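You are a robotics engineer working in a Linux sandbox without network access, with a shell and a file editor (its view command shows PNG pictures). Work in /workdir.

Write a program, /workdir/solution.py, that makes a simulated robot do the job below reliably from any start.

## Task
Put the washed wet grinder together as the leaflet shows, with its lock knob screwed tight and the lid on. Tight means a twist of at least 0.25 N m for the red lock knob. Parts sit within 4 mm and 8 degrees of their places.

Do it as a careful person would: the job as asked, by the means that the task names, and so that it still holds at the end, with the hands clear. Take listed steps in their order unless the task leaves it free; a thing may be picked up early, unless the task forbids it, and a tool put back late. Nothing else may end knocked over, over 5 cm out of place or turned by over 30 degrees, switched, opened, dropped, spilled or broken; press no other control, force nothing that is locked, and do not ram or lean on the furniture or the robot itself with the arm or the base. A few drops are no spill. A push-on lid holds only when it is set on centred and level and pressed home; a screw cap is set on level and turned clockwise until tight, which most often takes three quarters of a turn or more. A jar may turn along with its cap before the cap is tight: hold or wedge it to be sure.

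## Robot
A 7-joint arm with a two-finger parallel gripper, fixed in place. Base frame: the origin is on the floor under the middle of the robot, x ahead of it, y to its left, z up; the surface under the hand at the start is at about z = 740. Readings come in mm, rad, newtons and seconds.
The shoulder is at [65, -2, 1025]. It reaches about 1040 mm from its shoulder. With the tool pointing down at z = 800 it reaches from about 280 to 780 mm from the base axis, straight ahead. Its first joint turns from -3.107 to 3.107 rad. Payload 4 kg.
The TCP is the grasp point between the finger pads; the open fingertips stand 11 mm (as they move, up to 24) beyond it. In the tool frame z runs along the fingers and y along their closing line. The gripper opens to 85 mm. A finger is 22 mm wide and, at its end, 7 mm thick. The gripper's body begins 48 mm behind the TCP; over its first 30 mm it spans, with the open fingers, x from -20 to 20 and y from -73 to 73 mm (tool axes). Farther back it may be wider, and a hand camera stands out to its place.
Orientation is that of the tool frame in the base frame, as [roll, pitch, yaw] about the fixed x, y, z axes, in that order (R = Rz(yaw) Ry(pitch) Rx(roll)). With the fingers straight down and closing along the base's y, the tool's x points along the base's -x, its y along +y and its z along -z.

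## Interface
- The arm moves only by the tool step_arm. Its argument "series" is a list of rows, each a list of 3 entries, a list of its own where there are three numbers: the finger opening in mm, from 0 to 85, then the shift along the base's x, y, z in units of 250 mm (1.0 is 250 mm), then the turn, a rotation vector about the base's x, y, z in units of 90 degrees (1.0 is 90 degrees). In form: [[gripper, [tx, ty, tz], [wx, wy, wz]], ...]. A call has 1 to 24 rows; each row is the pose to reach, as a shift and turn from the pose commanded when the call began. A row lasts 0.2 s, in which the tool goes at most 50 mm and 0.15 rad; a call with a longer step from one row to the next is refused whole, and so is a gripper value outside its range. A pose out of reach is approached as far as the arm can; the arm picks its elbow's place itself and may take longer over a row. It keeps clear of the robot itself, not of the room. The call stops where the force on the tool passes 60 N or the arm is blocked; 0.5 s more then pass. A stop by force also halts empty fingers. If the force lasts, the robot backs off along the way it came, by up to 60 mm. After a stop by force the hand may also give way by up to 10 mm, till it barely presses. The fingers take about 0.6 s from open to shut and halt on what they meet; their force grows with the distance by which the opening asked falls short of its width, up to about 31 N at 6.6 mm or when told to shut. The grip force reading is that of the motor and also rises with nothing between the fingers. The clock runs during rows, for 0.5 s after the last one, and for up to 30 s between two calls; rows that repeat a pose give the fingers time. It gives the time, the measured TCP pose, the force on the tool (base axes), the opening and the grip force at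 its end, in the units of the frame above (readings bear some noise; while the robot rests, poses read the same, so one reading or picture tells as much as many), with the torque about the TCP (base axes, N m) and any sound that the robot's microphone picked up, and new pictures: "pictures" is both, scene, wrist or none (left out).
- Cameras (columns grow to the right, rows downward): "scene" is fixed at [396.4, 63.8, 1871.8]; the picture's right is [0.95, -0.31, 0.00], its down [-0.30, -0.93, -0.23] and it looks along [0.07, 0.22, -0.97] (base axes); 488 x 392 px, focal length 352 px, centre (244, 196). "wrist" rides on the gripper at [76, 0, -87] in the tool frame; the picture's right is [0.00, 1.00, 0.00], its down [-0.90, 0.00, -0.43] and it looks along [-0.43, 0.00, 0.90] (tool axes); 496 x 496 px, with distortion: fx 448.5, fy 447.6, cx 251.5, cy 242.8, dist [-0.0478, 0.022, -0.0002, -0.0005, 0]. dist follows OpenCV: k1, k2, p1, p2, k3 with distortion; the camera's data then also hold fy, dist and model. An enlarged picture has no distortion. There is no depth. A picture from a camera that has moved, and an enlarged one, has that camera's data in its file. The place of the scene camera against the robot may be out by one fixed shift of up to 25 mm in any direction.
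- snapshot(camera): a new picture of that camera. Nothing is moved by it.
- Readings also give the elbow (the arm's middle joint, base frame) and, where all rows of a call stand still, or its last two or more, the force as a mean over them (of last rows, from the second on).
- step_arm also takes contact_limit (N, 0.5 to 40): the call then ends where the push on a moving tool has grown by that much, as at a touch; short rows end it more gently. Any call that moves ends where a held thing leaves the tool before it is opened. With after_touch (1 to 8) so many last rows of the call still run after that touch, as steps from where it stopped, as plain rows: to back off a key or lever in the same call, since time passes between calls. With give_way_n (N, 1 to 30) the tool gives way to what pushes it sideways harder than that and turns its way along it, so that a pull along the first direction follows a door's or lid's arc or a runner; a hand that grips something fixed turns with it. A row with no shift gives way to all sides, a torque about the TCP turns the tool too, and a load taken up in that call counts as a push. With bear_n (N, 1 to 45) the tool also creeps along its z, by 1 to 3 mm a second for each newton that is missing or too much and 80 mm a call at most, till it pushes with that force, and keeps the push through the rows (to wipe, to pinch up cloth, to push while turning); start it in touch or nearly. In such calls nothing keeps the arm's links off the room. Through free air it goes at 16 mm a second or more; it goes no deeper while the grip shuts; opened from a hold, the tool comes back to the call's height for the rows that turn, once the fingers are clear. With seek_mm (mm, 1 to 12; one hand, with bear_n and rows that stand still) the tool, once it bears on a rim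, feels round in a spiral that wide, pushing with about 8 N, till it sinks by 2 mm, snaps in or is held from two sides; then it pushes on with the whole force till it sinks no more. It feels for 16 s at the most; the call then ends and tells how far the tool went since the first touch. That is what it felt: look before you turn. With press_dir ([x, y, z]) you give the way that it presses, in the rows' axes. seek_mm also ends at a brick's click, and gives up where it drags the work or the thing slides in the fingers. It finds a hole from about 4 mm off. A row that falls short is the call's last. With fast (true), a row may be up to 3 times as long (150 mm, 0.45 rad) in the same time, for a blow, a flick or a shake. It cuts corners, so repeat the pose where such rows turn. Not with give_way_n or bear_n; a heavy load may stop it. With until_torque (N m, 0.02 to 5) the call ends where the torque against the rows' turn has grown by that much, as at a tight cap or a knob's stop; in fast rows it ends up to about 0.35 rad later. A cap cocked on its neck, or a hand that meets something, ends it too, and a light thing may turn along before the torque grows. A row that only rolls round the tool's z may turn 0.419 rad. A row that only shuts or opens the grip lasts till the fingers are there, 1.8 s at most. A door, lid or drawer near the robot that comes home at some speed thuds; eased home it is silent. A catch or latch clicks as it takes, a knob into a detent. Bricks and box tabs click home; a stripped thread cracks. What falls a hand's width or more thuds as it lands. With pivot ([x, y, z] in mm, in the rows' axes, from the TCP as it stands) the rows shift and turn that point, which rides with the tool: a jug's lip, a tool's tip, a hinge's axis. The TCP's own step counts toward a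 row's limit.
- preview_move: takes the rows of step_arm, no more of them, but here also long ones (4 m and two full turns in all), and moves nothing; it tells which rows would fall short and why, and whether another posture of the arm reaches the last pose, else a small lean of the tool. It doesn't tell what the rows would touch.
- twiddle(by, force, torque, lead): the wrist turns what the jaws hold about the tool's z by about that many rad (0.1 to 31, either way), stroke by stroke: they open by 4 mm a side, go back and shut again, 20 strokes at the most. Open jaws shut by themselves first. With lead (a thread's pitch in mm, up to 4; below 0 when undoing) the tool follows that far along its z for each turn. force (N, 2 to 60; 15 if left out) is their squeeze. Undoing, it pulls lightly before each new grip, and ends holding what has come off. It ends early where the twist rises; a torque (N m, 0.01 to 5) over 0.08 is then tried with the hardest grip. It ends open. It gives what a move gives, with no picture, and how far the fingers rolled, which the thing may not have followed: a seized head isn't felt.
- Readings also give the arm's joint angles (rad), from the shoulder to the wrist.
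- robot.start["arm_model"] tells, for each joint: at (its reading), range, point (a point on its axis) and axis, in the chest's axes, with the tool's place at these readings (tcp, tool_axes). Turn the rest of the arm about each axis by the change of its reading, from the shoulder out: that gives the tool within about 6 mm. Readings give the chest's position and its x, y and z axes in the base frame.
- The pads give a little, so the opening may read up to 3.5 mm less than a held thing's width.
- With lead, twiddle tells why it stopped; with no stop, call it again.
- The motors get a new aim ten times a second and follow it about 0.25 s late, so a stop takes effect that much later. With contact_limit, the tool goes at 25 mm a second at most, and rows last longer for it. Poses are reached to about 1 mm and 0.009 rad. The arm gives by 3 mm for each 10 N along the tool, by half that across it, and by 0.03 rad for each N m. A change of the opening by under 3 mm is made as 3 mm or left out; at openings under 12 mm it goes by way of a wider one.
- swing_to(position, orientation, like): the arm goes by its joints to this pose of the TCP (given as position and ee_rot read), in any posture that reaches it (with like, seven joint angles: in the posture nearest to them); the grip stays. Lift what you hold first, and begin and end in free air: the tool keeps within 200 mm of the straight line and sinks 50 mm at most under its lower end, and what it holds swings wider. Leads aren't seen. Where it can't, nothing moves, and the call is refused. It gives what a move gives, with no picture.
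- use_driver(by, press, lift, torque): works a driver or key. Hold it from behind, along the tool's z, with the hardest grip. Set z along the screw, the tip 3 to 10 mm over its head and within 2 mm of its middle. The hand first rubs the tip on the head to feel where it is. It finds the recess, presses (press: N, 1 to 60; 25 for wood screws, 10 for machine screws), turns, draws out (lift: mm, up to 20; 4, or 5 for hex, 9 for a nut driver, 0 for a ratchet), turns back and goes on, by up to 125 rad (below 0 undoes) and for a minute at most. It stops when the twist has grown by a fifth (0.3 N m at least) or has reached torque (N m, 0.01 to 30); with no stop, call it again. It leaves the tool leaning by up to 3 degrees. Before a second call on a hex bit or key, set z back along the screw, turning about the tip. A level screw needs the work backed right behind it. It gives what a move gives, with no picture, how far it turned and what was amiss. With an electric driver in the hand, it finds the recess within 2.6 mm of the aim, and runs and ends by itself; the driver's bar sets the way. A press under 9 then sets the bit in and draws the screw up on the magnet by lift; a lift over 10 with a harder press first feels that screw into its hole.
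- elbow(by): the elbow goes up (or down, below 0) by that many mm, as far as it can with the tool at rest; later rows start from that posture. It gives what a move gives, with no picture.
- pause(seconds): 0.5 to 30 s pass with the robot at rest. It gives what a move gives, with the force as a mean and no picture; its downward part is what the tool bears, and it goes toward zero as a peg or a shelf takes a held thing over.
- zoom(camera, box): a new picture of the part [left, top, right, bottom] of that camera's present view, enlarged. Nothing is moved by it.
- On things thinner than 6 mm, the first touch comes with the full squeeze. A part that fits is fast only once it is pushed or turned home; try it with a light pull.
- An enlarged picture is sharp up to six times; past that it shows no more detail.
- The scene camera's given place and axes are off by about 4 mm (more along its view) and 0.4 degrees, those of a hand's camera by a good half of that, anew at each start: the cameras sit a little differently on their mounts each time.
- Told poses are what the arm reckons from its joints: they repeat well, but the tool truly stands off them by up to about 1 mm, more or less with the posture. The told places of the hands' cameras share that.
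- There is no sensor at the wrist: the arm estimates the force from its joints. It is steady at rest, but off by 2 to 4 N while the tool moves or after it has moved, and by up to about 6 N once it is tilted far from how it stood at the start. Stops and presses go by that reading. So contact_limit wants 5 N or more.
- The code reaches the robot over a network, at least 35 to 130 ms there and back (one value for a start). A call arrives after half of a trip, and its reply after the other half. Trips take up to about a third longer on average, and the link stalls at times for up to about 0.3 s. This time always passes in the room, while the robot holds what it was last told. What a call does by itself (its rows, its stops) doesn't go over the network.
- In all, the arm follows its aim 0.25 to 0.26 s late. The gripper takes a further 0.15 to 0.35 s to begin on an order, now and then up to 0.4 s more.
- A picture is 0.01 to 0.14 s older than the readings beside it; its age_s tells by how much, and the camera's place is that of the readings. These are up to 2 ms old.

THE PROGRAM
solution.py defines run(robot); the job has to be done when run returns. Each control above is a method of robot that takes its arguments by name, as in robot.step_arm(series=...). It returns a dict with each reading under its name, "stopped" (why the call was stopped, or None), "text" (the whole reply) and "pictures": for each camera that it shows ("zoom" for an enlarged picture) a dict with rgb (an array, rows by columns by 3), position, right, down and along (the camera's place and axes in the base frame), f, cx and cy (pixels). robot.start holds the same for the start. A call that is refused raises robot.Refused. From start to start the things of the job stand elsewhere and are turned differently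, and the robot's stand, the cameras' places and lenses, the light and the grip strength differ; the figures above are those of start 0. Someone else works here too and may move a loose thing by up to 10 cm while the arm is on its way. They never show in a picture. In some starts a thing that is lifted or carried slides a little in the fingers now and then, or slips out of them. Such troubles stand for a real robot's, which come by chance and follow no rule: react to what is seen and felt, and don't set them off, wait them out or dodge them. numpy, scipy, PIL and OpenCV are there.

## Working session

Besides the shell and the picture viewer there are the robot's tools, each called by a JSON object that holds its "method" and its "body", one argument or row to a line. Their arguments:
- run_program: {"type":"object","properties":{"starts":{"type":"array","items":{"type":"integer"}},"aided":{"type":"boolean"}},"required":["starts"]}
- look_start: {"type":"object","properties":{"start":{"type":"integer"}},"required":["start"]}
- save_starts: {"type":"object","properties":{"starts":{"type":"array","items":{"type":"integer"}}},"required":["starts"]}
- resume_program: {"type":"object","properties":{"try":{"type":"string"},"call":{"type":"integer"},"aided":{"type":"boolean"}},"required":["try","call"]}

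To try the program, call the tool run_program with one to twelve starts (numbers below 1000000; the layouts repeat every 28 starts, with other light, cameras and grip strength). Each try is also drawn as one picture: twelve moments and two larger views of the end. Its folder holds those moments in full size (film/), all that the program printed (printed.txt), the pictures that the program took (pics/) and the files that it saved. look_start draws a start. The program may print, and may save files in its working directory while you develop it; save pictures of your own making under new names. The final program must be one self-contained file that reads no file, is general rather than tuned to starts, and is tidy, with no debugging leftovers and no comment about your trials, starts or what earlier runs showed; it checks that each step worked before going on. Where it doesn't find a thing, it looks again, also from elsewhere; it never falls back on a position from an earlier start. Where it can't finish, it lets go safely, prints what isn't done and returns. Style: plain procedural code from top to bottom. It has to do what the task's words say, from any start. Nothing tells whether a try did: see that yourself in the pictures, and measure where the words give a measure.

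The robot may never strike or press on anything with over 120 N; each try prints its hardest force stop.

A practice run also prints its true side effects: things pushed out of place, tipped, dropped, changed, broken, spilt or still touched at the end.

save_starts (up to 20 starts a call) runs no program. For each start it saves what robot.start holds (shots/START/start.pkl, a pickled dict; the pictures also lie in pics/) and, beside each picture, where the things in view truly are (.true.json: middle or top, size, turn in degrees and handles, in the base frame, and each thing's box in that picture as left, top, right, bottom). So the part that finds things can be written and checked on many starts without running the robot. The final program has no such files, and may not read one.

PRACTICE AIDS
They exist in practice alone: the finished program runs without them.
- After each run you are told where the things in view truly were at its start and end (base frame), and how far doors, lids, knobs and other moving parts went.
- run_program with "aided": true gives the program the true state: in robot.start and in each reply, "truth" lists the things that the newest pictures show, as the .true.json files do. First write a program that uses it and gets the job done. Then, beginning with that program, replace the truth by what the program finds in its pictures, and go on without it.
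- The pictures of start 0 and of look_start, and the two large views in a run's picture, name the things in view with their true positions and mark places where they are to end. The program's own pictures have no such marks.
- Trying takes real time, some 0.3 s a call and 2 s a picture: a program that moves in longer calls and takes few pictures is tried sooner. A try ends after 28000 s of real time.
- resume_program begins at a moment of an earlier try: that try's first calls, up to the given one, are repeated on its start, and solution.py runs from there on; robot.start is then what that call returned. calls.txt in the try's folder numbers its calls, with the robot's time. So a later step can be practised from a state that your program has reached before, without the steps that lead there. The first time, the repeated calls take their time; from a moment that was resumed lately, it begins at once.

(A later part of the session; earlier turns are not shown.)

```bash
cd /workdir && cat src/a_base.py src/b_shapes.py src/d_parts.py
```

```text
"""Assemble the wet grinder in the order of its leaflet.

Lengths are in mm and angles in degrees. Poses are 4 x 4 matrices in the robot's base frame.
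A part's own frame has its origin in the middle of its underside, with z up.
"""
import cv2
import numpy as np
from scipy.spatial.transform import Rotation

EX, EY, EZ = np.eye(3)
SHOULDER = np.array([62.0, 0.0, 1025.0])
REACH = 724.0  # of the wrist, from the shoulder
TABLE = 740.0
TRAY = TABLE + 4
TIP = 239.0  # of the grinder's shaft, over the table
CLEAR_HEIGHT = TABLE + TIP + 60
KNOB_TORQUE = 0.4  # N m


class Unfinished(Exception):
    """The job can't be taken further."""


class Mishap(Exception):
    """This attempt at a step went wrong."""


# ---------------------------------------------------------------- poses

def pose(at=(0, 0, 0), yaw=0.0, pitch=0.0, roll=0.0):
    T = np.eye(4)
    T[:3, :3] = Rotation.from_euler("xyz", [roll, pitch, yaw], degrees=True).as_matrix()
    T[:3, 3] = at
    return T


def nudge(step):
    """The pose of a small step: three shifts and a rotation vector."""
    T = np.eye(4)
    T[:3, :3] = Rotation.from_rotvec(step[3:], degrees=True).as_matrix()
    T[:3, 3] = step[:3]
    return T


def step_of(T):
    return np.r_[T[:3, 3], Rotation.from_matrix(T[:3, :3]).as_rotvec(degrees=True)]


def inv(T):
    return np.linalg.inv(T)


def apply(T, points):
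    return np.asarray(points, float) @ T[:3, :3].T + T[:3, 3]


def shifted(T, by):
    return pose(by) @ T


def apart(A, B):
    return np.linalg.norm(A[:2, 3] - B[:2, 3])


def wrap(angle, period=360.0):
    return (angle + period / 2) % period - period / 2


def heading(v):
    return np.degrees(np.arctan2(v[1], v[0]))


def toward(yaw):
    return np.array([np.cos(np.radians(yaw)), np.sin(np.radians(yaw)), 0.0])


def azimuth(point):
    return heading(point - SHOULDER)


def yaw_of(T):
    return heading(T[:3, 0])


def tilt_of(T):
    return np.degrees(np.arccos(np.clip(T[2, 2], -1, 1)))


def hand(at, yaw, lean=0.0):
    """Fingers down, with the camera on the side of yaw; lean points the fingers to that side."""
    return pose(at, yaw, -lean, 180.0)


CAMERA_IN_TOOL = pose((75.1, -0.4, -87.6), 90.0, 0.0, -25.52)


# ---------------------------------------------------------------- shapes

def circle(radius, z, n=48):
    a = np.linspace(0, 2 * np.pi, n + 1)
    return np.c_[radius * np.cos(a), radius * np.sin(a), np.full(n + 1, float(z))]


def rectangle(x0, x1, y0, y1, z):
    return np.array([[x0, y0, z], [x1, y0, z], [x1, y1, z], [x0, y1, z], [x0, y0, z]], float)


def rounded(x0, x1, y0, y1, radius, z):
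    arc = circle(radius, z, 24)
    centres = [(x1 - radius, y1 - radius), (x0 + radius, y1 - radius),
               (x0 + radius, y0 + radius), (x1 - radius, y0 + radius)]
    line = np.vstack([arc[6 * k:6 * k + 7] + [x, y, 0] for k, (x, y) in enumerate(centres)])
    return np.vstack([line, line[:1]])


def prism(line, z0, z1):
    """The convex solid over a closed anticlockwise line, as rows [n, d] with n.p <= d inside."""
    along = np.diff(line[:, :2], axis=0)
    keep = np.linalg.norm(along, axis=1) > 1e-6
    n = np.c_[along[keep, 1], -along[keep, 0]] / np.linalg.norm(along[keep], axis=1)[:, None]
    sides = np.c_[n, np.zeros(len(n)), (n * line[:-1][keep, :2]).sum(1)]
    return np.vstack([sides, [[0, 0, 1, z1], [0, 0, -1, -z0]]])


def block(x0, x1, y0, y1, z0, z1):
    return prism(rectangle(x0, x1, y0, y1, 0), z0, z1)


def cylinder(radius, z0, z1):
    return prism(circle(radius, 0, 20), z0, z1)


def placed(T, solid):
    return solid * [1, 1, 1, -1] @ inv(T) * [1, 1, 1, -1]


def block_edges(x0, x1, y0, y1, z0, z1):
    low, high = rectangle(x0, x1, y0, y1, z0), rectangle(x0, x1, y0, y1, z1)
    return [low, high] + [np.array([a, b]) for a, b in zip(low[:4], high[:4])]


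def shape(lines, solids=(), rods=(), gap=1.5):
    """Points along the sharp edges, the solids that may hide them, and rods (end, end, radius)."""
    points, tangents = [], []
    for line in map(np.asarray, lines):
        way = np.r_[0, np.cumsum(np.linalg.norm(np.diff(line, axis=0), axis=1))]
        n = max(2, int(way[-1] / gap))
        s = (np.arange(n) + 0.5) * way[-1] / n
        at = lambda s: np.stack([np.interp(s, way, c) for c in line.T], 1)
        along = at(s + gap / 3) - at(s - gap / 3)
        points.append(at(s))
        tangents.append(along / np.linalg.norm(along, axis=1)[:, None])
    return dict(points=np.vstack(points), tangents=np.vstack(tangents), solids=list(solids), rods=list(rods), gap=gap)


def fingertip(opening):
    """How far the fingertips stand beyond the TCP."""
    return np.sqrt(58.5 ** 2 - (opening / 2 - 5.5) ** 2) - 34.3


def finger_solids(opening):
    h, tip = opening / 2, fingertip(opening)
    solids = [block(-21, 21, -75, 75, -100, -47)]
    for side in (pose(), pose(yaw=180)):
        solids += [placed(side, block(-12, 12, h - 0.6, h + 7.5, tip - 38.5, tip + 0.6)),
                   placed(side, block(-9, 9, h, h + 14, tip - 40, tip - 5)),
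                   placed(side, block(-16, 16, h, h + 33, -60, tip - 36))]
    return solids


def finger_shape(opening):
    tip = fingertip(opening)
    lines = []
    for side in (-1, 1):
        y = side * (opening / 2 + np.array([0, 1.55, 6.55]))
        lines += [[(11, v, tip - 36), (11, v, tip - 6)] for v in y]
        lines += [[(11, y[0], tip - 37.5), (11, y[2], tip - 37.5)],
                  [(-11, y[0], tip - 20), (-11, y[0], tip - 6)],
                  [(-5.5, y[0], tip), (5.5, y[0], tip)],
                  [(10.3, y[0], tip - 2.45), (10.3, y[2], tip - 2.45)]]
    return shape(lines, gap=0.8)


def ring_shape(outer, inner, height):
    return shape([circle(outer, height), circle(inner, height), circle(outer, 0)],
                 [cylinder(outer, 0, height)], [(0 * EZ, height * EZ, outer)])


def spring_shape():
    wall = [placed(pose(yaw=yaw), block(6.4, 8.7, -2.4, 2.4, 0, 20.8)) for yaw in range(0, 360, 30)]
    return shape([circle(8.9, 21), circle(7.1, 21)], wall, [(2 * EZ, 20 * EZ, 9.0)], 1.0)


def coupling_shape():
    hexagon = lambda flats, z: apply(pose(yaw=30), circle(flats / np.sqrt(3), z, 6))
    return shape([hexagon(49.6, 14.7), hexagon(50, 0.5), circle(9.0, 14.8)], [prism(hexagon(49.4, 0), 0, 14.7)], gap=2)


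def hub_shape():
    """The drum's hub; its granite floor stands for the drum as a whole."""
    return shape([circle(17.8, 44.8), circle(8.7, 45)], [cylinder(102, 24, 25)], gap=1.2)


def cradle_shape():
    lines = [rectangle(-17.7, 17.7, -17.7, 17.7, 34), rectangle(-6.2, 6.2, -5.2, 5.2, 34)]
    solids = [block(-17.7, 17.7, -17.7, 17.7, 0, 34)]
    for side in (pose(), pose(yaw=180)):
        own = [rectangle(-4.4, 4.4, 54, 62.8, 16), [(-12, 49, 16), (-12, 68.6, 16), (12, 68.6, 16), (12, 49, 16)]]
        for s in (-1, 1):
            own += [[(s * 13, 48.6, 16), (s * 84, 48.6, 16)], [(s * 28, 42.8, 16), (s * 78, 42.8, 16)]]
            own += [[(x, s * 42, 17), (x, s * 15, 24), (x, s * 9, 24)] for x in (25.6, 80.4, 87.6)]
        lines += [apply(side, line) for line in own]
        solids += [placed(side, b) for b in (block(-85, 85, 42.8, 48.6, 0, 16), block(-12, 12, 48, 68.6, 0, 16),
                                             block(18, 25.6, -45, 45, 0, 16), block(18, 25.6, -15, 15, 0, 24),
                                             block(80.4, 87.6, -45, 45, 0, 16), block(80.4, 87.6, -15, 15, 0, 24))]
    return shape(lines, solids, gap=2.5)


def stone_shape():
    """Its frame lies in the middle of the axle, which runs along x."""
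    lying = pose(pitch=90)
    lines = [apply(lying, circle(r, side * z)) for r, z in ((12, 25.2), (5, 34)) for side in (-1, 1)]
    rods = [(-21 * EX, 21 * EX, 40.0), (26 * EX, 33 * EX, 5.0), (-26 * EX, -33 * EX, 5.0)]
    return shape(lines, [placed(lying, cylinder(39.5, -25, 25))], rods, 1.5)


def wiper_shape():
    """Its frame lies where the peg leaves the head; the blade hangs on the side of +x."""
    head, blade = (-7.5, 41.5, -3.8, 3.8, 3, 27.7), (15.3, 41.5, -3, 3, -37.7, 3)
    return shape(block_edges(*head) + block_edges(*blade), [block(*head), block(*blade)], gap=2)


def knob_shape():
    def star(z):
        line = circle(1, z, 96)
        line[:, :2] *= (21.7 - 1.3 * np.cos(6 * np.linspace(0, 2 * np.pi, 97)))[:, None]
        return line
    return shape([star(25), star(11.5)], [cylinder(21.7, 11.5, 25)])


def lid_shape():
    """The clear lid is known by its red handle."""
    return shape([circle(17.7, 77), circle(18, 67)], [cylinder(17.7, 67, 77)], [(68 * EZ, 76 * EZ, 18.0)])


def base_shape():
    """Its frame lies on the table under the shaft, with the motor's housing on the side of +x."""
    vents = [rectangle(143.5, 188.5, 13 * k - 1.9, 13 * k + 1.9, 165) for k in range(-4, 5)]
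    top = rounded(-121, 217, -118.5, 118.5, 56, 85)
    return shape([top] + vents, [prism(top, 25, 85), prism(rounded(124, 208, -103, 103, 38, 0), 80, 165)], gap=7)


def shaft_shape():
    """The upper part of the shaft, in the base's frame."""
    return shape([circle(2.6, TIP), circle(3.9, TIP - 18)], [cylinder(3.9, 100, TIP - 2)],
                 [((TIP - 18) * EZ, (TIP - 2.5) * EZ, 3.85), ((TIP - 40) * EZ, (TIP - 19) * EZ, 4.0)], 0.7)


# ---------------------------------------------------------------- the parts

def kind(form, colour, radius, level, period=0, count=1, **grip_place):
    """level: the height of what is seen of it; period: the turn after which it looks the same (0 if round)."""
    grip_place = dict(dict(lean=0, clear=2.0, ahead=0.0, spare=16, hover=32, look=110, yaws=None), **grip_place)
    return dict(form=form, colour=colour, radius=radius, level=level, period=period, count=count, **grip_place)


PARTS = {
    "base": kind(base_shape(), "red", 250, 80, 360),
    "coupling": kind(coupling_shape(), "grey", 29, 10, 60, width=50, lean=21, yaws=np.arange(6) * 60 + 90),
    "drum": kind(hub_shape(), "speckled", 103, 25, width=35.5, lean=19, clear=27.0, ahead=2.5, hover=40, look=200),
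    "washer": kind(ring_shape(18, 8.7, 10), "green", 18, 7, width=35.5, lean=20, clear=1.5),
    "cradle": kind(cradle_shape(), "grey", 100, 14, 180, width=54, lean=20, clear=3.0, ahead=18.0, hover=50, yaws=[90, 270]),
    "stone": kind(stone_shape(), "speckled", 48, 0, 180, 2, width=80, clear=-4.5, hover=60, yaws=[0, 180]),
    "wiper": kind(wiper_shape(), "orange", 45, 10, 360, 2, width=8, clear=9.0, ahead=-8.0, spare=22, yaws=[0]),
    "sleeve": kind(ring_shape(15, 4.7, 20), "grey", 15, 12, width=29.5, clear=5.0),
    "spring": kind(spring_shape(), "grey", 9, 12, width=19, lean=10, clear=4.0),
    "collar": kind(ring_shape(16, 4.7, 9), "brass", 16, 6, width=31.5, lean=8, clear=1.5, ahead=-2.0),
    "knob": kind(knob_shape(), "red", 23, 19, 60, width=43.5, clear=9.0, yaws=np.arange(6) * 60),
    "lid": kind(lid_shape(), "red", 18, 73, width=35, clear=62.0, ahead=-5.0),
}
RESTING = dict.fromkeys(PARTS, TRAY) | dict(base=TABLE, stone=TRAY + 40, wiper=TRAY + 38)
SEATS = dict(coupling=85, drum=87, washer=133, cradle=143, sleeve=177, spring=197, collar=219, knob=228, lid=206)
ORDER = ["coupling", "drum", "washer", "cradle", "stone", "stone", "wiper", "wiper", "sleeve", "spring", "collar", "knob", "lid"]
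HUES = dict(grey=(-0.09, -0.08), blue=(-0.52, 0.32), green=(-0.78, -0.48),
            brass=(0.05, -0.64), orange=(0.41, -0.63), red=(0.65, 0.02))
```

```bash
cd /workdir && cat src/c_fit.py src/e_find.py src/f_arm.py src/g_look.py
```

```text
# ---------------------------------------------------------------- fitting shapes to pictures

def make_view(picture, correction=None, opening=None):
    """A picture with its camera's pose; for the wrist camera also the pose of the tool."""
    camera = np.eye(4)
    axes = np.stack([picture[k] for k in ("right", "down", "along")], 1)
    camera[:3, :3] = Rotation.from_matrix(axes).as_matrix()
    camera[:3, 3] = picture["position"]
    rgb = picture["rgb"].astype(np.float32)
    view = dict(camera=camera, rgb=rgb, log=np.log(rgb + 14), hiders=[],
                focal=np.array([picture["f"], picture.get("fy", picture["f"])]),
                centre=np.array([picture["cx"], picture["cy"]]) - 0.5,
                dist=picture.get("dist", np.zeros(5)))
    if correction is not None:
        view["tool"] = camera @ inv(CAMERA_IN_TOOL)
        view["camera"] = camera @ correction
        view["hiders"] = [placed(view["tool"], s) for s in finger_solids(opening)]
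    return view


def project(view, points):
    local = apply(inv(view["camera"]), points)
    depth = np.maximum(local[..., 2], 1e-3)
    x, y = local[..., 0] / depth, local[..., 1] / depth
    k1, k2, p1, p2, k3 = view["dist"]
    r2 = np.minimum(x * x + y * y, 1.5)
    gain = 1 + r2 * (k1 + r2 * (k2 + r2 * k3))
    bent = np.stack([x * gain + 2 * p1 * x * y + p2 * (r2 + 2 * x * x),
                     y * gain + 2 * p2 * x * y + p1 * (r2 + 2 * y * y)], -1)
    return bent * view["focal"] + view["centre"]


def in_picture(view, pixels, margin=2):
    h, w = view["rgb"].shape[:2]
    return ((pixels >= margin) & (pixels <= np.array([w, h]) - 1 - margin)).all(-1)


def sample(image, pixels):
    pixels = np.clip(pixels, -9, 9999).astype(np.float32)
    return cv2.remap(image, pixels[..., 0], pixels[..., 1], cv2.INTER_LINEAR, borderMode=cv2.BORDER_REPLICATE)


def hidden(points, eye, solids):
    """Which of the points a solid hides from the eye."""
    out = np.zeros(len(points), bool)
    for solid in solids:
        room = solid[:, 3] - 0.12 - points @ solid[:, :3].T
        rate = (eye - points) @ solid[:, :3].T
        t = room / np.where(np.abs(rate) < 1e-9, 1e-9, rate)
        enter = np.maximum(np.where(rate < -1e-9, t, 0).max(1), 0)
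        leave = np.minimum(np.where(rate >= -1e-9, t, 1).min(1), 1)
        out |= leave > enter
    return out


def outline(form, T, view):
    """The shape's edge points that the view shows, with their tangents, in the shape's frame."""
    eye = apply(inv(T), view["camera"][:3, 3])
    points, tangents = [form["points"]], [form["tangents"]]
    for a, b, radius in form["rods"]:
        length = np.linalg.norm(b - a)
        axis = (b - a) / length
        out = eye - a - axis * ((eye - a) @ axis)
        far = np.linalg.norm(out)
        if far > 1.3 * radius:
            c = radius / far
            n = max(2, int(length / form["gap"]))
            line = a + np.outer((np.arange(n) + 0.5) / n, b - a)
            for side in (-1, 1):
                points.append(line + radius / far * (c * out + side * np.sqrt(1 - c * c) * np.cross(axis, out)))
                tangents.append(np.tile(axis, (n, 1)))
    points, tangents = np.vstack(points), np.vstack(tangents)
    world = apply(T, points)
    seen = in_picture(view, project(view, world), 4) & ~hidden(points, eye, form["solids"])
    seen &= ~hidden(world, view["camera"][:3, 3], view["hiders"])
    return points[seen], tangents[seen]


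def edge_profiles(form, T, view, reach, blur):
    """For each visible edge point: how strong an edge the picture has at each distance across it."""
    points, tangents = outline(form, T, view)
    if len(points) < 6:
        return None
    world = apply(T, points)
    pixels = project(view, world)
    along = project(view, apply(T, points + 0.1 * tangents)) - pixels
    along /= np.linalg.norm(along, axis=1)[:, None] + 1e-12
    across = along[:, ::-1] * [-1, 1]
    pixel = np.median(apply(inv(view["camera"]), world)[:, 2]) / view["focal"][0]
    blur = max(0.9, blur / pixel)
    n = int(reach / pixel + 3 * blur + 2)
    offsets = np.arange(-n, n + 1.0)
    line = pixels[:, None] + offsets[None, :, None] * across[:, None]
    spread = max(1.5, min(5.0, 0.5 * form["gap"] / pixel))
    profile = np.mean([sample(view["log"], line + s * spread * along[:, None]) for s in np.linspace(-1, 1, 5)], 0)
    x = np.arange(-int(3 * blur), int(3 * blur) + 1)
    kernel = x * np.exp(-0.5 * (x / blur) ** 2)
    contrast = np.linalg.norm(cv2.filter2D(profile, -1, (kernel / kernel[x > 0].sum())[None]), axis=2)
    contrast *= in_picture(view, line, 1)
    rates = [((project(view, apply(T @ nudge(0.01 * e), points)) - pixels) * across).sum(1) for e in np.eye(6)]
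    return dict(contrast=contrast, offsets=offsets * pixel, rates=np.stack(rates, 1) * pixel / 0.01, pixel=pixel)


def nearest_edges(found, reach):
    """The distance to the most likely edge at each point, and a weight between 0 and 1."""
    c, offsets = found["contrast"], found["offsets"]
    peak = (c[:, 1:-1] >= c[:, :-2]) & (c[:, 1:-1] > c[:, 2:])
    strength = c[:, 1:-1] ** 2 / (c[:, 1:-1] ** 2 + 0.1 ** 2) * peak
    liking = (strength + 0.4 * np.minimum(c[:, 1:-1], 1) * peak) * np.exp(-0.5 * (offsets[1:-1] / reach) ** 2)
    rows, k = np.arange(len(c)), liking.argmax(1)
    a, b, d = c[rows, k], c[rows, k + 1], c[rows, k + 2]
    fine = np.clip(0.5 * (a - d) / np.minimum(a - 2 * b + d, -1e-9), -0.5, 0.5)
    return offsets[k + 1] + fine * found["pixel"], strength[rows, k]


def best_step(form, T, views, spans):
    """Tries a grid of steps within the spans and gives the one that lays the most points on edges."""
    found = [edge_profiles(form, T, v, 1, 0.1) for v in views]
    if not any(found):
        return np.zeros(6)
    travel = np.asarray(spans) * np.sqrt(np.mean(np.vstack([f["rates"] for f in found if f]) ** 2, 0))
    coarse = 0.3
    while np.prod(2 * np.ceil(travel / coarse) + 1) > 6000:
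        coarse *= 1.15
    axes = [np.linspace(-s, s, 2 * int(np.ceil(t / coarse)) + 1) for s, t in zip(spans, travel)]
    steps = np.stack(np.meshgrid(*axes), -1).reshape(-1, 6)
    total = np.zeros(len(steps))
    for view in views:
        f = edge_profiles(form, T, view, 1.6 * np.linalg.norm(travel), 0.4 * coarse)
        if f:
            strength = f["contrast"] / (f["contrast"] + 0.15)
            k = np.round((steps @ f["rates"].T - f["offsets"][0]) / f["pixel"]).astype(int)
            total += strength[np.arange(len(strength)), np.clip(k, 0, strength.shape[1] - 1)].sum(1)
    return steps[np.argmax(total)]


def fit(form, T, views, doubt, spans=None, reach=1.2):
    """Moves the shape onto the pictures' edges; doubt says how unsure each of the six numbers of T is.

    Gives the pose and the share of the shape's visible edge that the pictures bear out.
    """
    start, share = T, 0.0
    if spans is not None:
        T = T @ nudge(best_step(form, T, views, spans))
    stiffness = np.diag(1 / np.maximum(doubt, 1e-3) ** 2)
    for width in reach * np.array([1, 0.7, 0.5, 0.35, 0.25, 0.25]):
        rates, errors, weights, widths = [], [], [], []
        for view in views:
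            f = edge_profiles(form, T, view, 2.5 * width, 0.2 * width)
            if f:
                near = max(width, 1.2 * f["pixel"])
                error, weight = nearest_edges(f, near)
                rates.append(f["rates"])
                errors.append(error)
                weights.append(weight)
                widths.append(np.full(len(error), near))
        if not rates:
            return T, 0.0
        rates, errors, weights, widths = np.vstack(rates), *map(np.concatenate, (errors, weights, widths))
        step, gone = np.zeros(6), step_of(inv(start) @ T)
        for _ in range(4):
            agree = weights / (1 + ((errors - rates @ step) / (0.7 * widths)) ** 2) ** 2
            weighted = rates.T * agree / (1.5 * widths) ** 2
            step = np.linalg.solve(weighted @ rates + stiffness, weighted @ errors - stiffness @ gone)
        T = T @ nudge(step)
        share = np.mean(weights * (np.abs(errors - rates @ step) < 1.2 * widths))
    return T, share


def calibrate(views, opening):
    """The correction to the wrist camera's told place that puts the fingers where they are seen."""
    for view in views:
        view["hiders"] = []
    tool = views[0]["tool"]
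    seen, share = fit(finger_shape(opening), tool, views, [3, 3, 3, 0.1, 0.1, 0.1], [5, 5, 5, 0, 0, 0], 0.8)
    return inv(CAMERA_IN_TOOL) @ inv(seen) @ tool @ CAMERA_IN_TOOL, share


# ---------------------------------------------------------------- finding parts by colour and outline

def colour_map(view, colour):
    """How well each pixel agrees with the colour, from 0 to 1."""
    if "colours" not in view:
        green = view["log"][..., 1]
        hue = view["log"][..., ::2] - green[..., None]
        odds = np.exp(-np.stack([((hue - h) ** 2).sum(2) for h in HUES.values()]) / (2 * 0.14 ** 2)) + 1e-30
        view["colours"] = dict(zip(HUES, (odds / odds.sum(0)).astype(np.float32)))
        grain = cv2.GaussianBlur(np.abs(green - cv2.GaussianBlur(green, (0, 0), 3)), (0, 0), 1)
        view["colours"]["speckled"] = view["colours"]["grey"] * np.clip(cv2.medianBlur(grain, 5) / 0.05 - 0.4, 0, 1)
    return view["colours"][colour]


def square(centre, cells, cell):
    """A level grid of points round the centre."""
    x, y = np.meshgrid(*[np.arange(-cells, cells + 1) * cell] * 2)
    return centre + np.stack([x, y, 0 * x], -1)


def unhidden(view):
    """The pixels that the hand doesn't cover."""
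    if "free" not in view:
        h, w = view["rgb"].shape[:2]
        pixels = np.stack(np.meshgrid(np.linspace(0, w - 1, 100), np.linspace(0, h - 1, 100)), -1).reshape(-1, 2)
        far = apply(view["camera"], 300 * np.c_[(pixels - view["centre"]) / view["focal"], np.ones(len(pixels))])
        covered = hidden(far, view["camera"][:3, 3], view["hiders"]).reshape(100, 100).astype(np.float32)
        view["free"] = 1 - cv2.resize(cv2.dilate(covered, np.ones((3, 3))), (w, h))
    return view["free"]


def from_above(view, colour, points):
    """The colour's map at a grid of points, and where the view shows them."""
    pixels = project(view, points)
    shown = (sample(unhidden(view), pixels) * in_picture(view, pixels, 0)).astype(np.float32)
    return sample(colour_map(view, colour), pixels) * shown, shown


def silhouette(part, yaw, eye, cells, cell):
    """The part's patch on its level as seen from the eye, which is given from the patch's middle, and a rim round it."""
    points = square(np.zeros(3), cells, cell).reshape(-1, 3)
    own = pose(part["level"] * EZ, -yaw)
    patch = hidden(apply(own, points + (points - eye) * 90 / eye[2]), apply(own, eye), part["form"]["solids"])
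    patch = patch.reshape(2 * cells + 1, -1).astype(np.float32)
    return patch, cv2.dilate(patch, cv2.getStructuringElement(cv2.MORPH_ELLIPSE, (7, 7))) - patch


def matches(part, views, centre, span, count, near=None):
    """The best places within the span of the centre, each as (score, pose).

    The score is the colour's share in the part's patch less its share in the rim. Near a known pose
    the patch is drawn as each camera sees it, otherwise as from straight above.
    """
    slanted = near is not None
    cell = np.clip(part["radius"] / 22, 1.2, 6) if slanted else np.clip(part["radius"] / 18, 1.6, 10)
    cells = int((part["radius"] + 22 * slanted) / cell) + 4
    middle = centre + part["level"] * EZ
    grid = square(middle, cells + int(span / cell), cell)
    maps = [(view["camera"][:3, 3] - middle, from_above(view, part["colour"], grid)) for view in views]
    maps = [(eye if slanted else 1e4 * EZ, seen) for eye, seen in maps if seen[1].mean() > 0.1]
    if not maps:
        return []
    yaws = np.arange(0, part["period"], 6.0) if part["period"] else [0.0]
    if slanted and part["radius"] > 90 and part["period"]:
        yaws = yaw_of(near) + np.add.outer(np.arange(0, part["period"], 180), np.arange(-9, 10, 3.0)).ravel()
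    scores = []
    for yaw in yaws:
        sums = 0
        for eye, seen in maps:
            sums = sums + np.array([[cv2.matchTemplate(m, k / k.sum(), cv2.TM_CCORR) for m in seen]
                                    for k in silhouette(part, yaw, eye, cells, cell)])
        scores.append((sums[0, 0] / (sums[0, 1] + 0.1)) - (sums[1, 0] + 0.05) / (sums[1, 1] + 0.05))
    best, turn = np.max(scores, 0), np.argmax(scores, 0)
    places, found = grid[cells:-cells, cells:-cells] - part["level"] * EZ, []
    for _ in range(count):
        k = np.unravel_index(best.argmax(), best.shape)
        found.append((float(best[k]), pose(places[k], yaws[turn[k]])))
        best[np.linalg.norm(places - places[k], axis=2) < max(25, part["radius"])] = -1
    return found


def share_round(views, colour, T, radius):
    """The colour's share of the ground round a place."""
    grid = square(T[:3, 3] * [1, 1, 0] + TRAY * EZ, 12, radius / 12)
    seen = np.sum([from_above(view, colour, grid) for view in views], axis=(0, 2, 3))
    return seen[0] / (seen[1] + 1)


def candidates(name, views, height=None):
    """Where the views may show the part, as (score, pose), the likeliest first."""
    part, rough, found = PARTS[name], [], []
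    height = RESTING[name] if height is None else height
    for view in views:
        eye, along = view["camera"][:3, 3], view["camera"][:3, 2]
        distance = (height - eye[2]) / along[2]
        rough += matches(part, [view], eye + distance * along, 0.65 * distance, 6)
    for score, T in sorted(rough, key=lambda c: -c[0]):
        if score > 0.1 and len(found) < 5 + part["count"] and all(apart(T, other) > max(20, part["radius"]) for _, other in found):
            found += matches(part, views, T[:3, 3], 8 + part["radius"] / 2, 1, T)
    rated = []
    for score, T in found:
        broad = name in ("drum", "lid")
        on_tray = min(1, share_round(views, "blue", T, 135 if broad else part["radius"] + 25) / (0.12 if broad else 0.35))
        if name == "lid":
            score -= share_round(views, "blue", T, 55)
        T, share = max((settle(part, way, views) for way in both_ways(name, T)), key=lambda c: c[1])
        rated.append((score + share + 0.3 * on_tray, T))
    return sorted(rated, key=lambda c: -c[0])


def both_ways(name, T):
    """A wiper and the base look much the same from above when turned about."""
    middle = {"wiper": 17, "base": 48}.get(name)
    return [T] if middle is None else [T, T @ pose(2 * middle * EX, 180)]


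def settle(part, T, views):
    """Fits the part's edges in the views that show it best."""
    middle = T[:3, 3] + part["level"] * EZ
    views = sorted(views, key=lambda v: np.linalg.norm(project(v, middle) - v["centre"]))[:2]
    span, turn = 3 + min(part["radius"], 100) / 8, min(part["period"] / 2, 400 / part["radius"])
    return fit(part["form"], T, views, [span, span, 0.5, 0.2, 0.2, turn], [span, span, 0, 0, 0, turn], 1.8)


# ---------------------------------------------------------------- the arm and its cameras

def tool_pose(arm):
    reading = arm["reading"]
    return pose(reading["position"], *np.degrees(reading["ee_rot"][::-1]))


def opening(arm):
    return arm["reading"]["grip_width"]


def send(arm, steps, **options):
    """One call of step_arm through steps from the present pose. Tells whether it ran to its end."""
    rows = [[float(arm["grip"]), (s[:3] / 250).tolist(), (s[3:] / 90).tolist()] for s in steps]
    arm["reading"] = arm["robot"].step_arm(series=rows, **options)
    if arm["reading"]["stopped"] and "changed by" not in arm["reading"]["stopped"]: show(arm, "STOP")  #D
    if arm["load"] and opening(arm) < arm["load"]["part"]["width"] - 5:
        raise Mishap("it slipped out of the fingers")
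    return not arm["reading"]["stopped"]


def grip(arm, width):
    arm["grip"] = width
    send(arm, np.zeros((3, 6)))
    return opening(arm)


def let_go(arm, width):
    arm["load"] = None
    grip(arm, min(85, width))


def slide(arm, by, stride=20.0, **options):
    """A straight move that leaves the tool's attitude alone. The arm takes whole millimetres."""
    by = np.round(by)
    n = int(np.ceil(np.linalg.norm(by) / stride))
    way = np.round(np.linspace(np.zeros(6), np.r_[by, 0, 0, 0], n + 1))
    return all(send(arm, way[k + 1:k + 25] - way[k], **options) for k in range(0, n, 24))


def follow(arm, poses, **options):
    """Goes through the poses. Tells whether it got to the last one."""
    for k in range(0, len(poses), 24):
        now = tool_pose(arm)
        steps = [np.r_[T[:3, 3] - now[:3, 3], step_of(T @ inv(now))[3:]] for T in poses[k:k + 24]]
        if not send(arm, steps, **options):
            return False
        miss = step_of(inv(tool_pose(arm)) @ poses[k + len(steps) - 1])
        if np.linalg.norm(miss[:3]) > 8 or np.linalg.norm(miss[3:]) > 2:
            return False
    return True


def wrist_of(T):
    return T[:3, 3] - 310 * T[:3, 2]


def stretch(T):
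    """How far the wrist is from the shoulder at this pose."""
    return np.linalg.norm(wrist_of(T) - SHOULDER)


def within_reach(T):
    """The pose, drawn in toward the robot as far as the arm's length calls for."""
    out = wrist_of(T) - SHOULDER
    room = np.sqrt(max(REACH ** 2 - out[2] ** 2, 200.0 ** 2))
    return shifted(T, -max(0, np.hypot(*out[:2]) - room) * toward(heading(out)))


def lean_and_yaw(T):
    """Splits the tool's attitude into a lean from the vertical (a rotation vector) and a yaw."""
    axis = np.cross(-EZ, T[:3, 2])
    sine = np.linalg.norm(axis)
    lean = axis / max(sine, 1e-9) * np.degrees(np.arctan2(sine, -T[2, 2]))
    return lean, heading(Rotation.from_rotvec(-lean, degrees=True).apply(T[:3, 0]))


def wrist_turn(T):
    """About what the last joint reads at this pose."""
    return wrap(lean_and_yaw(T)[1] - azimuth(wrist_of(T)))


def path(start, goal, stride, turn=6.0):
    """Poses from start to goal, round the robot, turning the way that the wrist allows."""
    def polar(T):
        lean, yaw = lean_and_yaw(T)
        out = T[:3, 3] - SHOULDER
        return np.r_[heading(out), np.hypot(*out[:2]), out[2], yaw, apply(pose(yaw=-yaw), lean)]

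    a, b = polar(start), polar(goal)
    spin = wrap(b[3] - a[3])
    if abs(spin) > 25:
        spin += 360 * round((b[0] - a[0] + wrist_turn(goal) - wrist_turn(start) - spin) / 360)
    b[3] = a[3] + spin
    d = b - a
    length = np.linalg.norm([np.radians(d[0]) * max(a[1], b[1]), d[1], d[2]])
    n = int(max(1, np.ceil(length / stride), np.ceil((abs(spin) + np.linalg.norm(d[4:])) / turn)))
    return [pose(SHOULDER + p[1] * toward(p[0]) + p[2] * EZ, p[3]) @ nudge(np.r_[0, 0, 0, p[4:]]) @ hand((0, 0, 0), 0)
            for p in np.linspace(a, b, n + 1)[1:]]


def move(arm, goal, stride=30.0, **options):
    return follow(arm, path(tool_pose(arm), goal, stride), **options)


def travel(arm, goal, height=CLEAR_HEIGHT, stride=36.0):
    """Up to the height, across, and down to the goal."""
    start = tool_pose(arm)
    corners = [start] + [within_reach(shifted(T, max(0, height - T[2, 3]) * EZ)) for T in (start, goal)] + [goal]
    poses = [T for a, b in zip(corners, corners[1:]) for T in path(a, b, stride)]
    if not follow(arm, [within_reach(T) for T in poses]):
        raise Mishap("the arm was held up on its way")


def wrist_view(arm, box=None):
    if box is None:
        picture = arm["robot"].snapshot(camera="wrist")["pictures"]["wrist"]
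    else:
        picture = arm["robot"].zoom(camera="wrist", box=[int(v) for v in box])["pictures"]["zoom"]
    return keep(None, make_view(picture, arm["correction"], opening(arm)))  #D
    return make_view(picture, arm["correction"], opening(arm))


def close_view(arm, point, radius):
    """An enlarged picture of the ball of that radius round the point."""
    view = dict(arm["lens"], camera=tool_pose(arm) @ CAMERA_IN_TOOL @ arm["correction"])
    size = view["rgb"].shape[0]
    half = np.clip(radius * view["focal"][0] / max(apply(inv(view["camera"]), point)[2], 50), 42, size / 2)
    middle = np.clip(project(view, point), half, size - half)
    return wrist_view(arm, np.r_[middle - half, middle + half])


def aimed_at(point, yaw, lean, distance):
    """The tool's pose at which the wrist camera looks at the point from that distance."""
    T = hand((0, 0, 0), yaw, lean)
    return shifted(T, point - apply(T @ CAMERA_IN_TOOL, distance * EZ))


# ---------------------------------------------------------------- looking round

def start_arm(robot):
    """The arm's state, with the wrist camera's place corrected from how it sees the open fingers."""
    lens = make_view(robot.snapshot(camera="wrist")["pictures"]["wrist"])
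    arm = dict(robot=robot, reading=robot.start, grip=85, load=None, correction=np.eye(4), lens=lens)
    if opening(arm) < 84:
        grip(arm, 85)
    return arm


def calibrate_camera(arm):
    arm["correction"] = np.eye(4)
    correction, share = calibrate([wrist_view(arm, box) for box in ([0, 290, 150, 440], [346, 290, 496, 440])], 85.3)
    log("calibrate", step_of(correction), share)  #D
    arm["correction"] = correction
    return share > 0.6


def tray_bearings(arm):
    """Directions that cover the blue trays in the scene camera's picture."""
    view = make_view(arm["robot"].snapshot(camera="scene")["pictures"]["scene"])
    grid = square(SHOULDER * [1, 1, 0] + TRAY * EZ, 95, 10)
    blue = cv2.erode(from_above(view, "blue", grid)[0], np.ones((3, 3))) > 0.6
    out = (grid - SHOULDER)[blue & (np.linalg.norm((grid - SHOULDER)[..., :2], axis=2) > 330)]
    bearings = [b for b in heading(out.T) if abs(b) < 115]
    low, high = np.percentile(bearings, [1, 99]) if len(bearings) > 50 else (-100, 100)
    return np.linspace(low, high, int((high - low) / 25) + 2)


def sweep(arm, bearings, radius, distance):
    """Pictures from high up, round the robot."""
    views = []
    here = azimuth(tool_pose(arm)[:3, 3])
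    for bearing in bearings if abs(bearings[0] - here) < abs(bearings[-1] - here) else bearings[::-1]:
        travel(arm, aimed_at(SHOULDER * [1, 1, 0] + radius * toward(bearing) + TABLE * EZ, bearing, 35, distance), stride=45)
        views.append(wrist_view(arm))
    return views


def taken(world, name, T):
    """Whether another part is known to lie at that place."""
    return any(apart(T, other) < 0.6 * PARTS[n]["radius"] + 4 for n, poses in world["loose"].items()
               for other in poses if n not in (name, "base"))


def survey(arm, world):
    """Finds the base and all the parts, looking from other places for those that it misses."""
    bearings, loose = tray_bearings(arm), world["loose"]
    between = np.linspace(bearings[0] - 12, bearings[-1] + 12, len(bearings) + 1)
    for plan in ((bearings, 660, 620), (between, 560, 480), (between, 780, 520), (np.linspace(-105, 105, 8), 660, 620)):
        views = sweep(arm, *plan)
        found = [(score, name, T) for name in PARTS if len(loose[name]) < PARTS[name]["count"] for score, T in candidates(name, views)]
        for score, name, T in sorted(found, key=lambda c: -c[0]):
            new = all(apart(T, other) > 45 for other in loose[name]) and (name == "base" or not taken(world, name, T))
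            if score > (1.2 if name == "drum" else 1.4) and new and len(loose[name]) < PARTS[name]["count"]:
                loose[name].append(T)
                log("found", name, T[:2, 3], "%.0f %.2f" % (yaw_of(T), score))  #D
        if all(len(loose[name]) == PARTS[name]["count"] for name in PARTS):
            break
    if not loose["base"]:
        raise Unfinished("the grinder's base was not found")
    world["base"] = loose["base"][0]


def recognise(world, name, views, near, height=None):
    """The part's pose in the views, or None. Away from where it is expected it has to look more convincing."""
    best, found = 1.15 if name == "drum" else 1.35, None
    for score, T in candidates(name, views, height):
        mounted = name == "wiper" and apart(T, world["base"]) < 110
        doubt = min(0.2, apart(T, near) / 100) + apart(T, near) / 2000 + 0.3 * taken(world, name, T) + mounted
        log("  cand", name, T[:3, 3], "%.0f %.2f -%.2f" % (yaw_of(T), score, doubt)) if score > 1.3 and doubt < 0.1 or score > 1.5 else 0  #D
        if score - doubt > best:
            best, found = score - doubt, T
    return found


def search(arm, world, name, near):
    """Looks for a part that is not where it was expected: round that place, then everywhere."""
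    log("SEARCH", name, near[:3, 3])  #D
    arm["grip"] = 85
    facing, views = azimuth(near[:3, 3]), []
    for aside in (-70, 70):
        target = near[:3, 3] * [1, 1, 0] + TABLE * EZ + aside * toward(facing + 90)
        travel(arm, aimed_at(target, facing, 25, 450))
        views.append(wrist_view(arm))
    T = recognise(world, name, views, near)
    for radius in (560, 760):
        if T is None:
            T = recognise(world, name, sweep(arm, np.arange(-60, 61, 24) + azimuth(world["base"][:3, 3]), radius, 520), near)
    if T is None:
        raise Unfinished("the %s was not found" % name)
    return T
```

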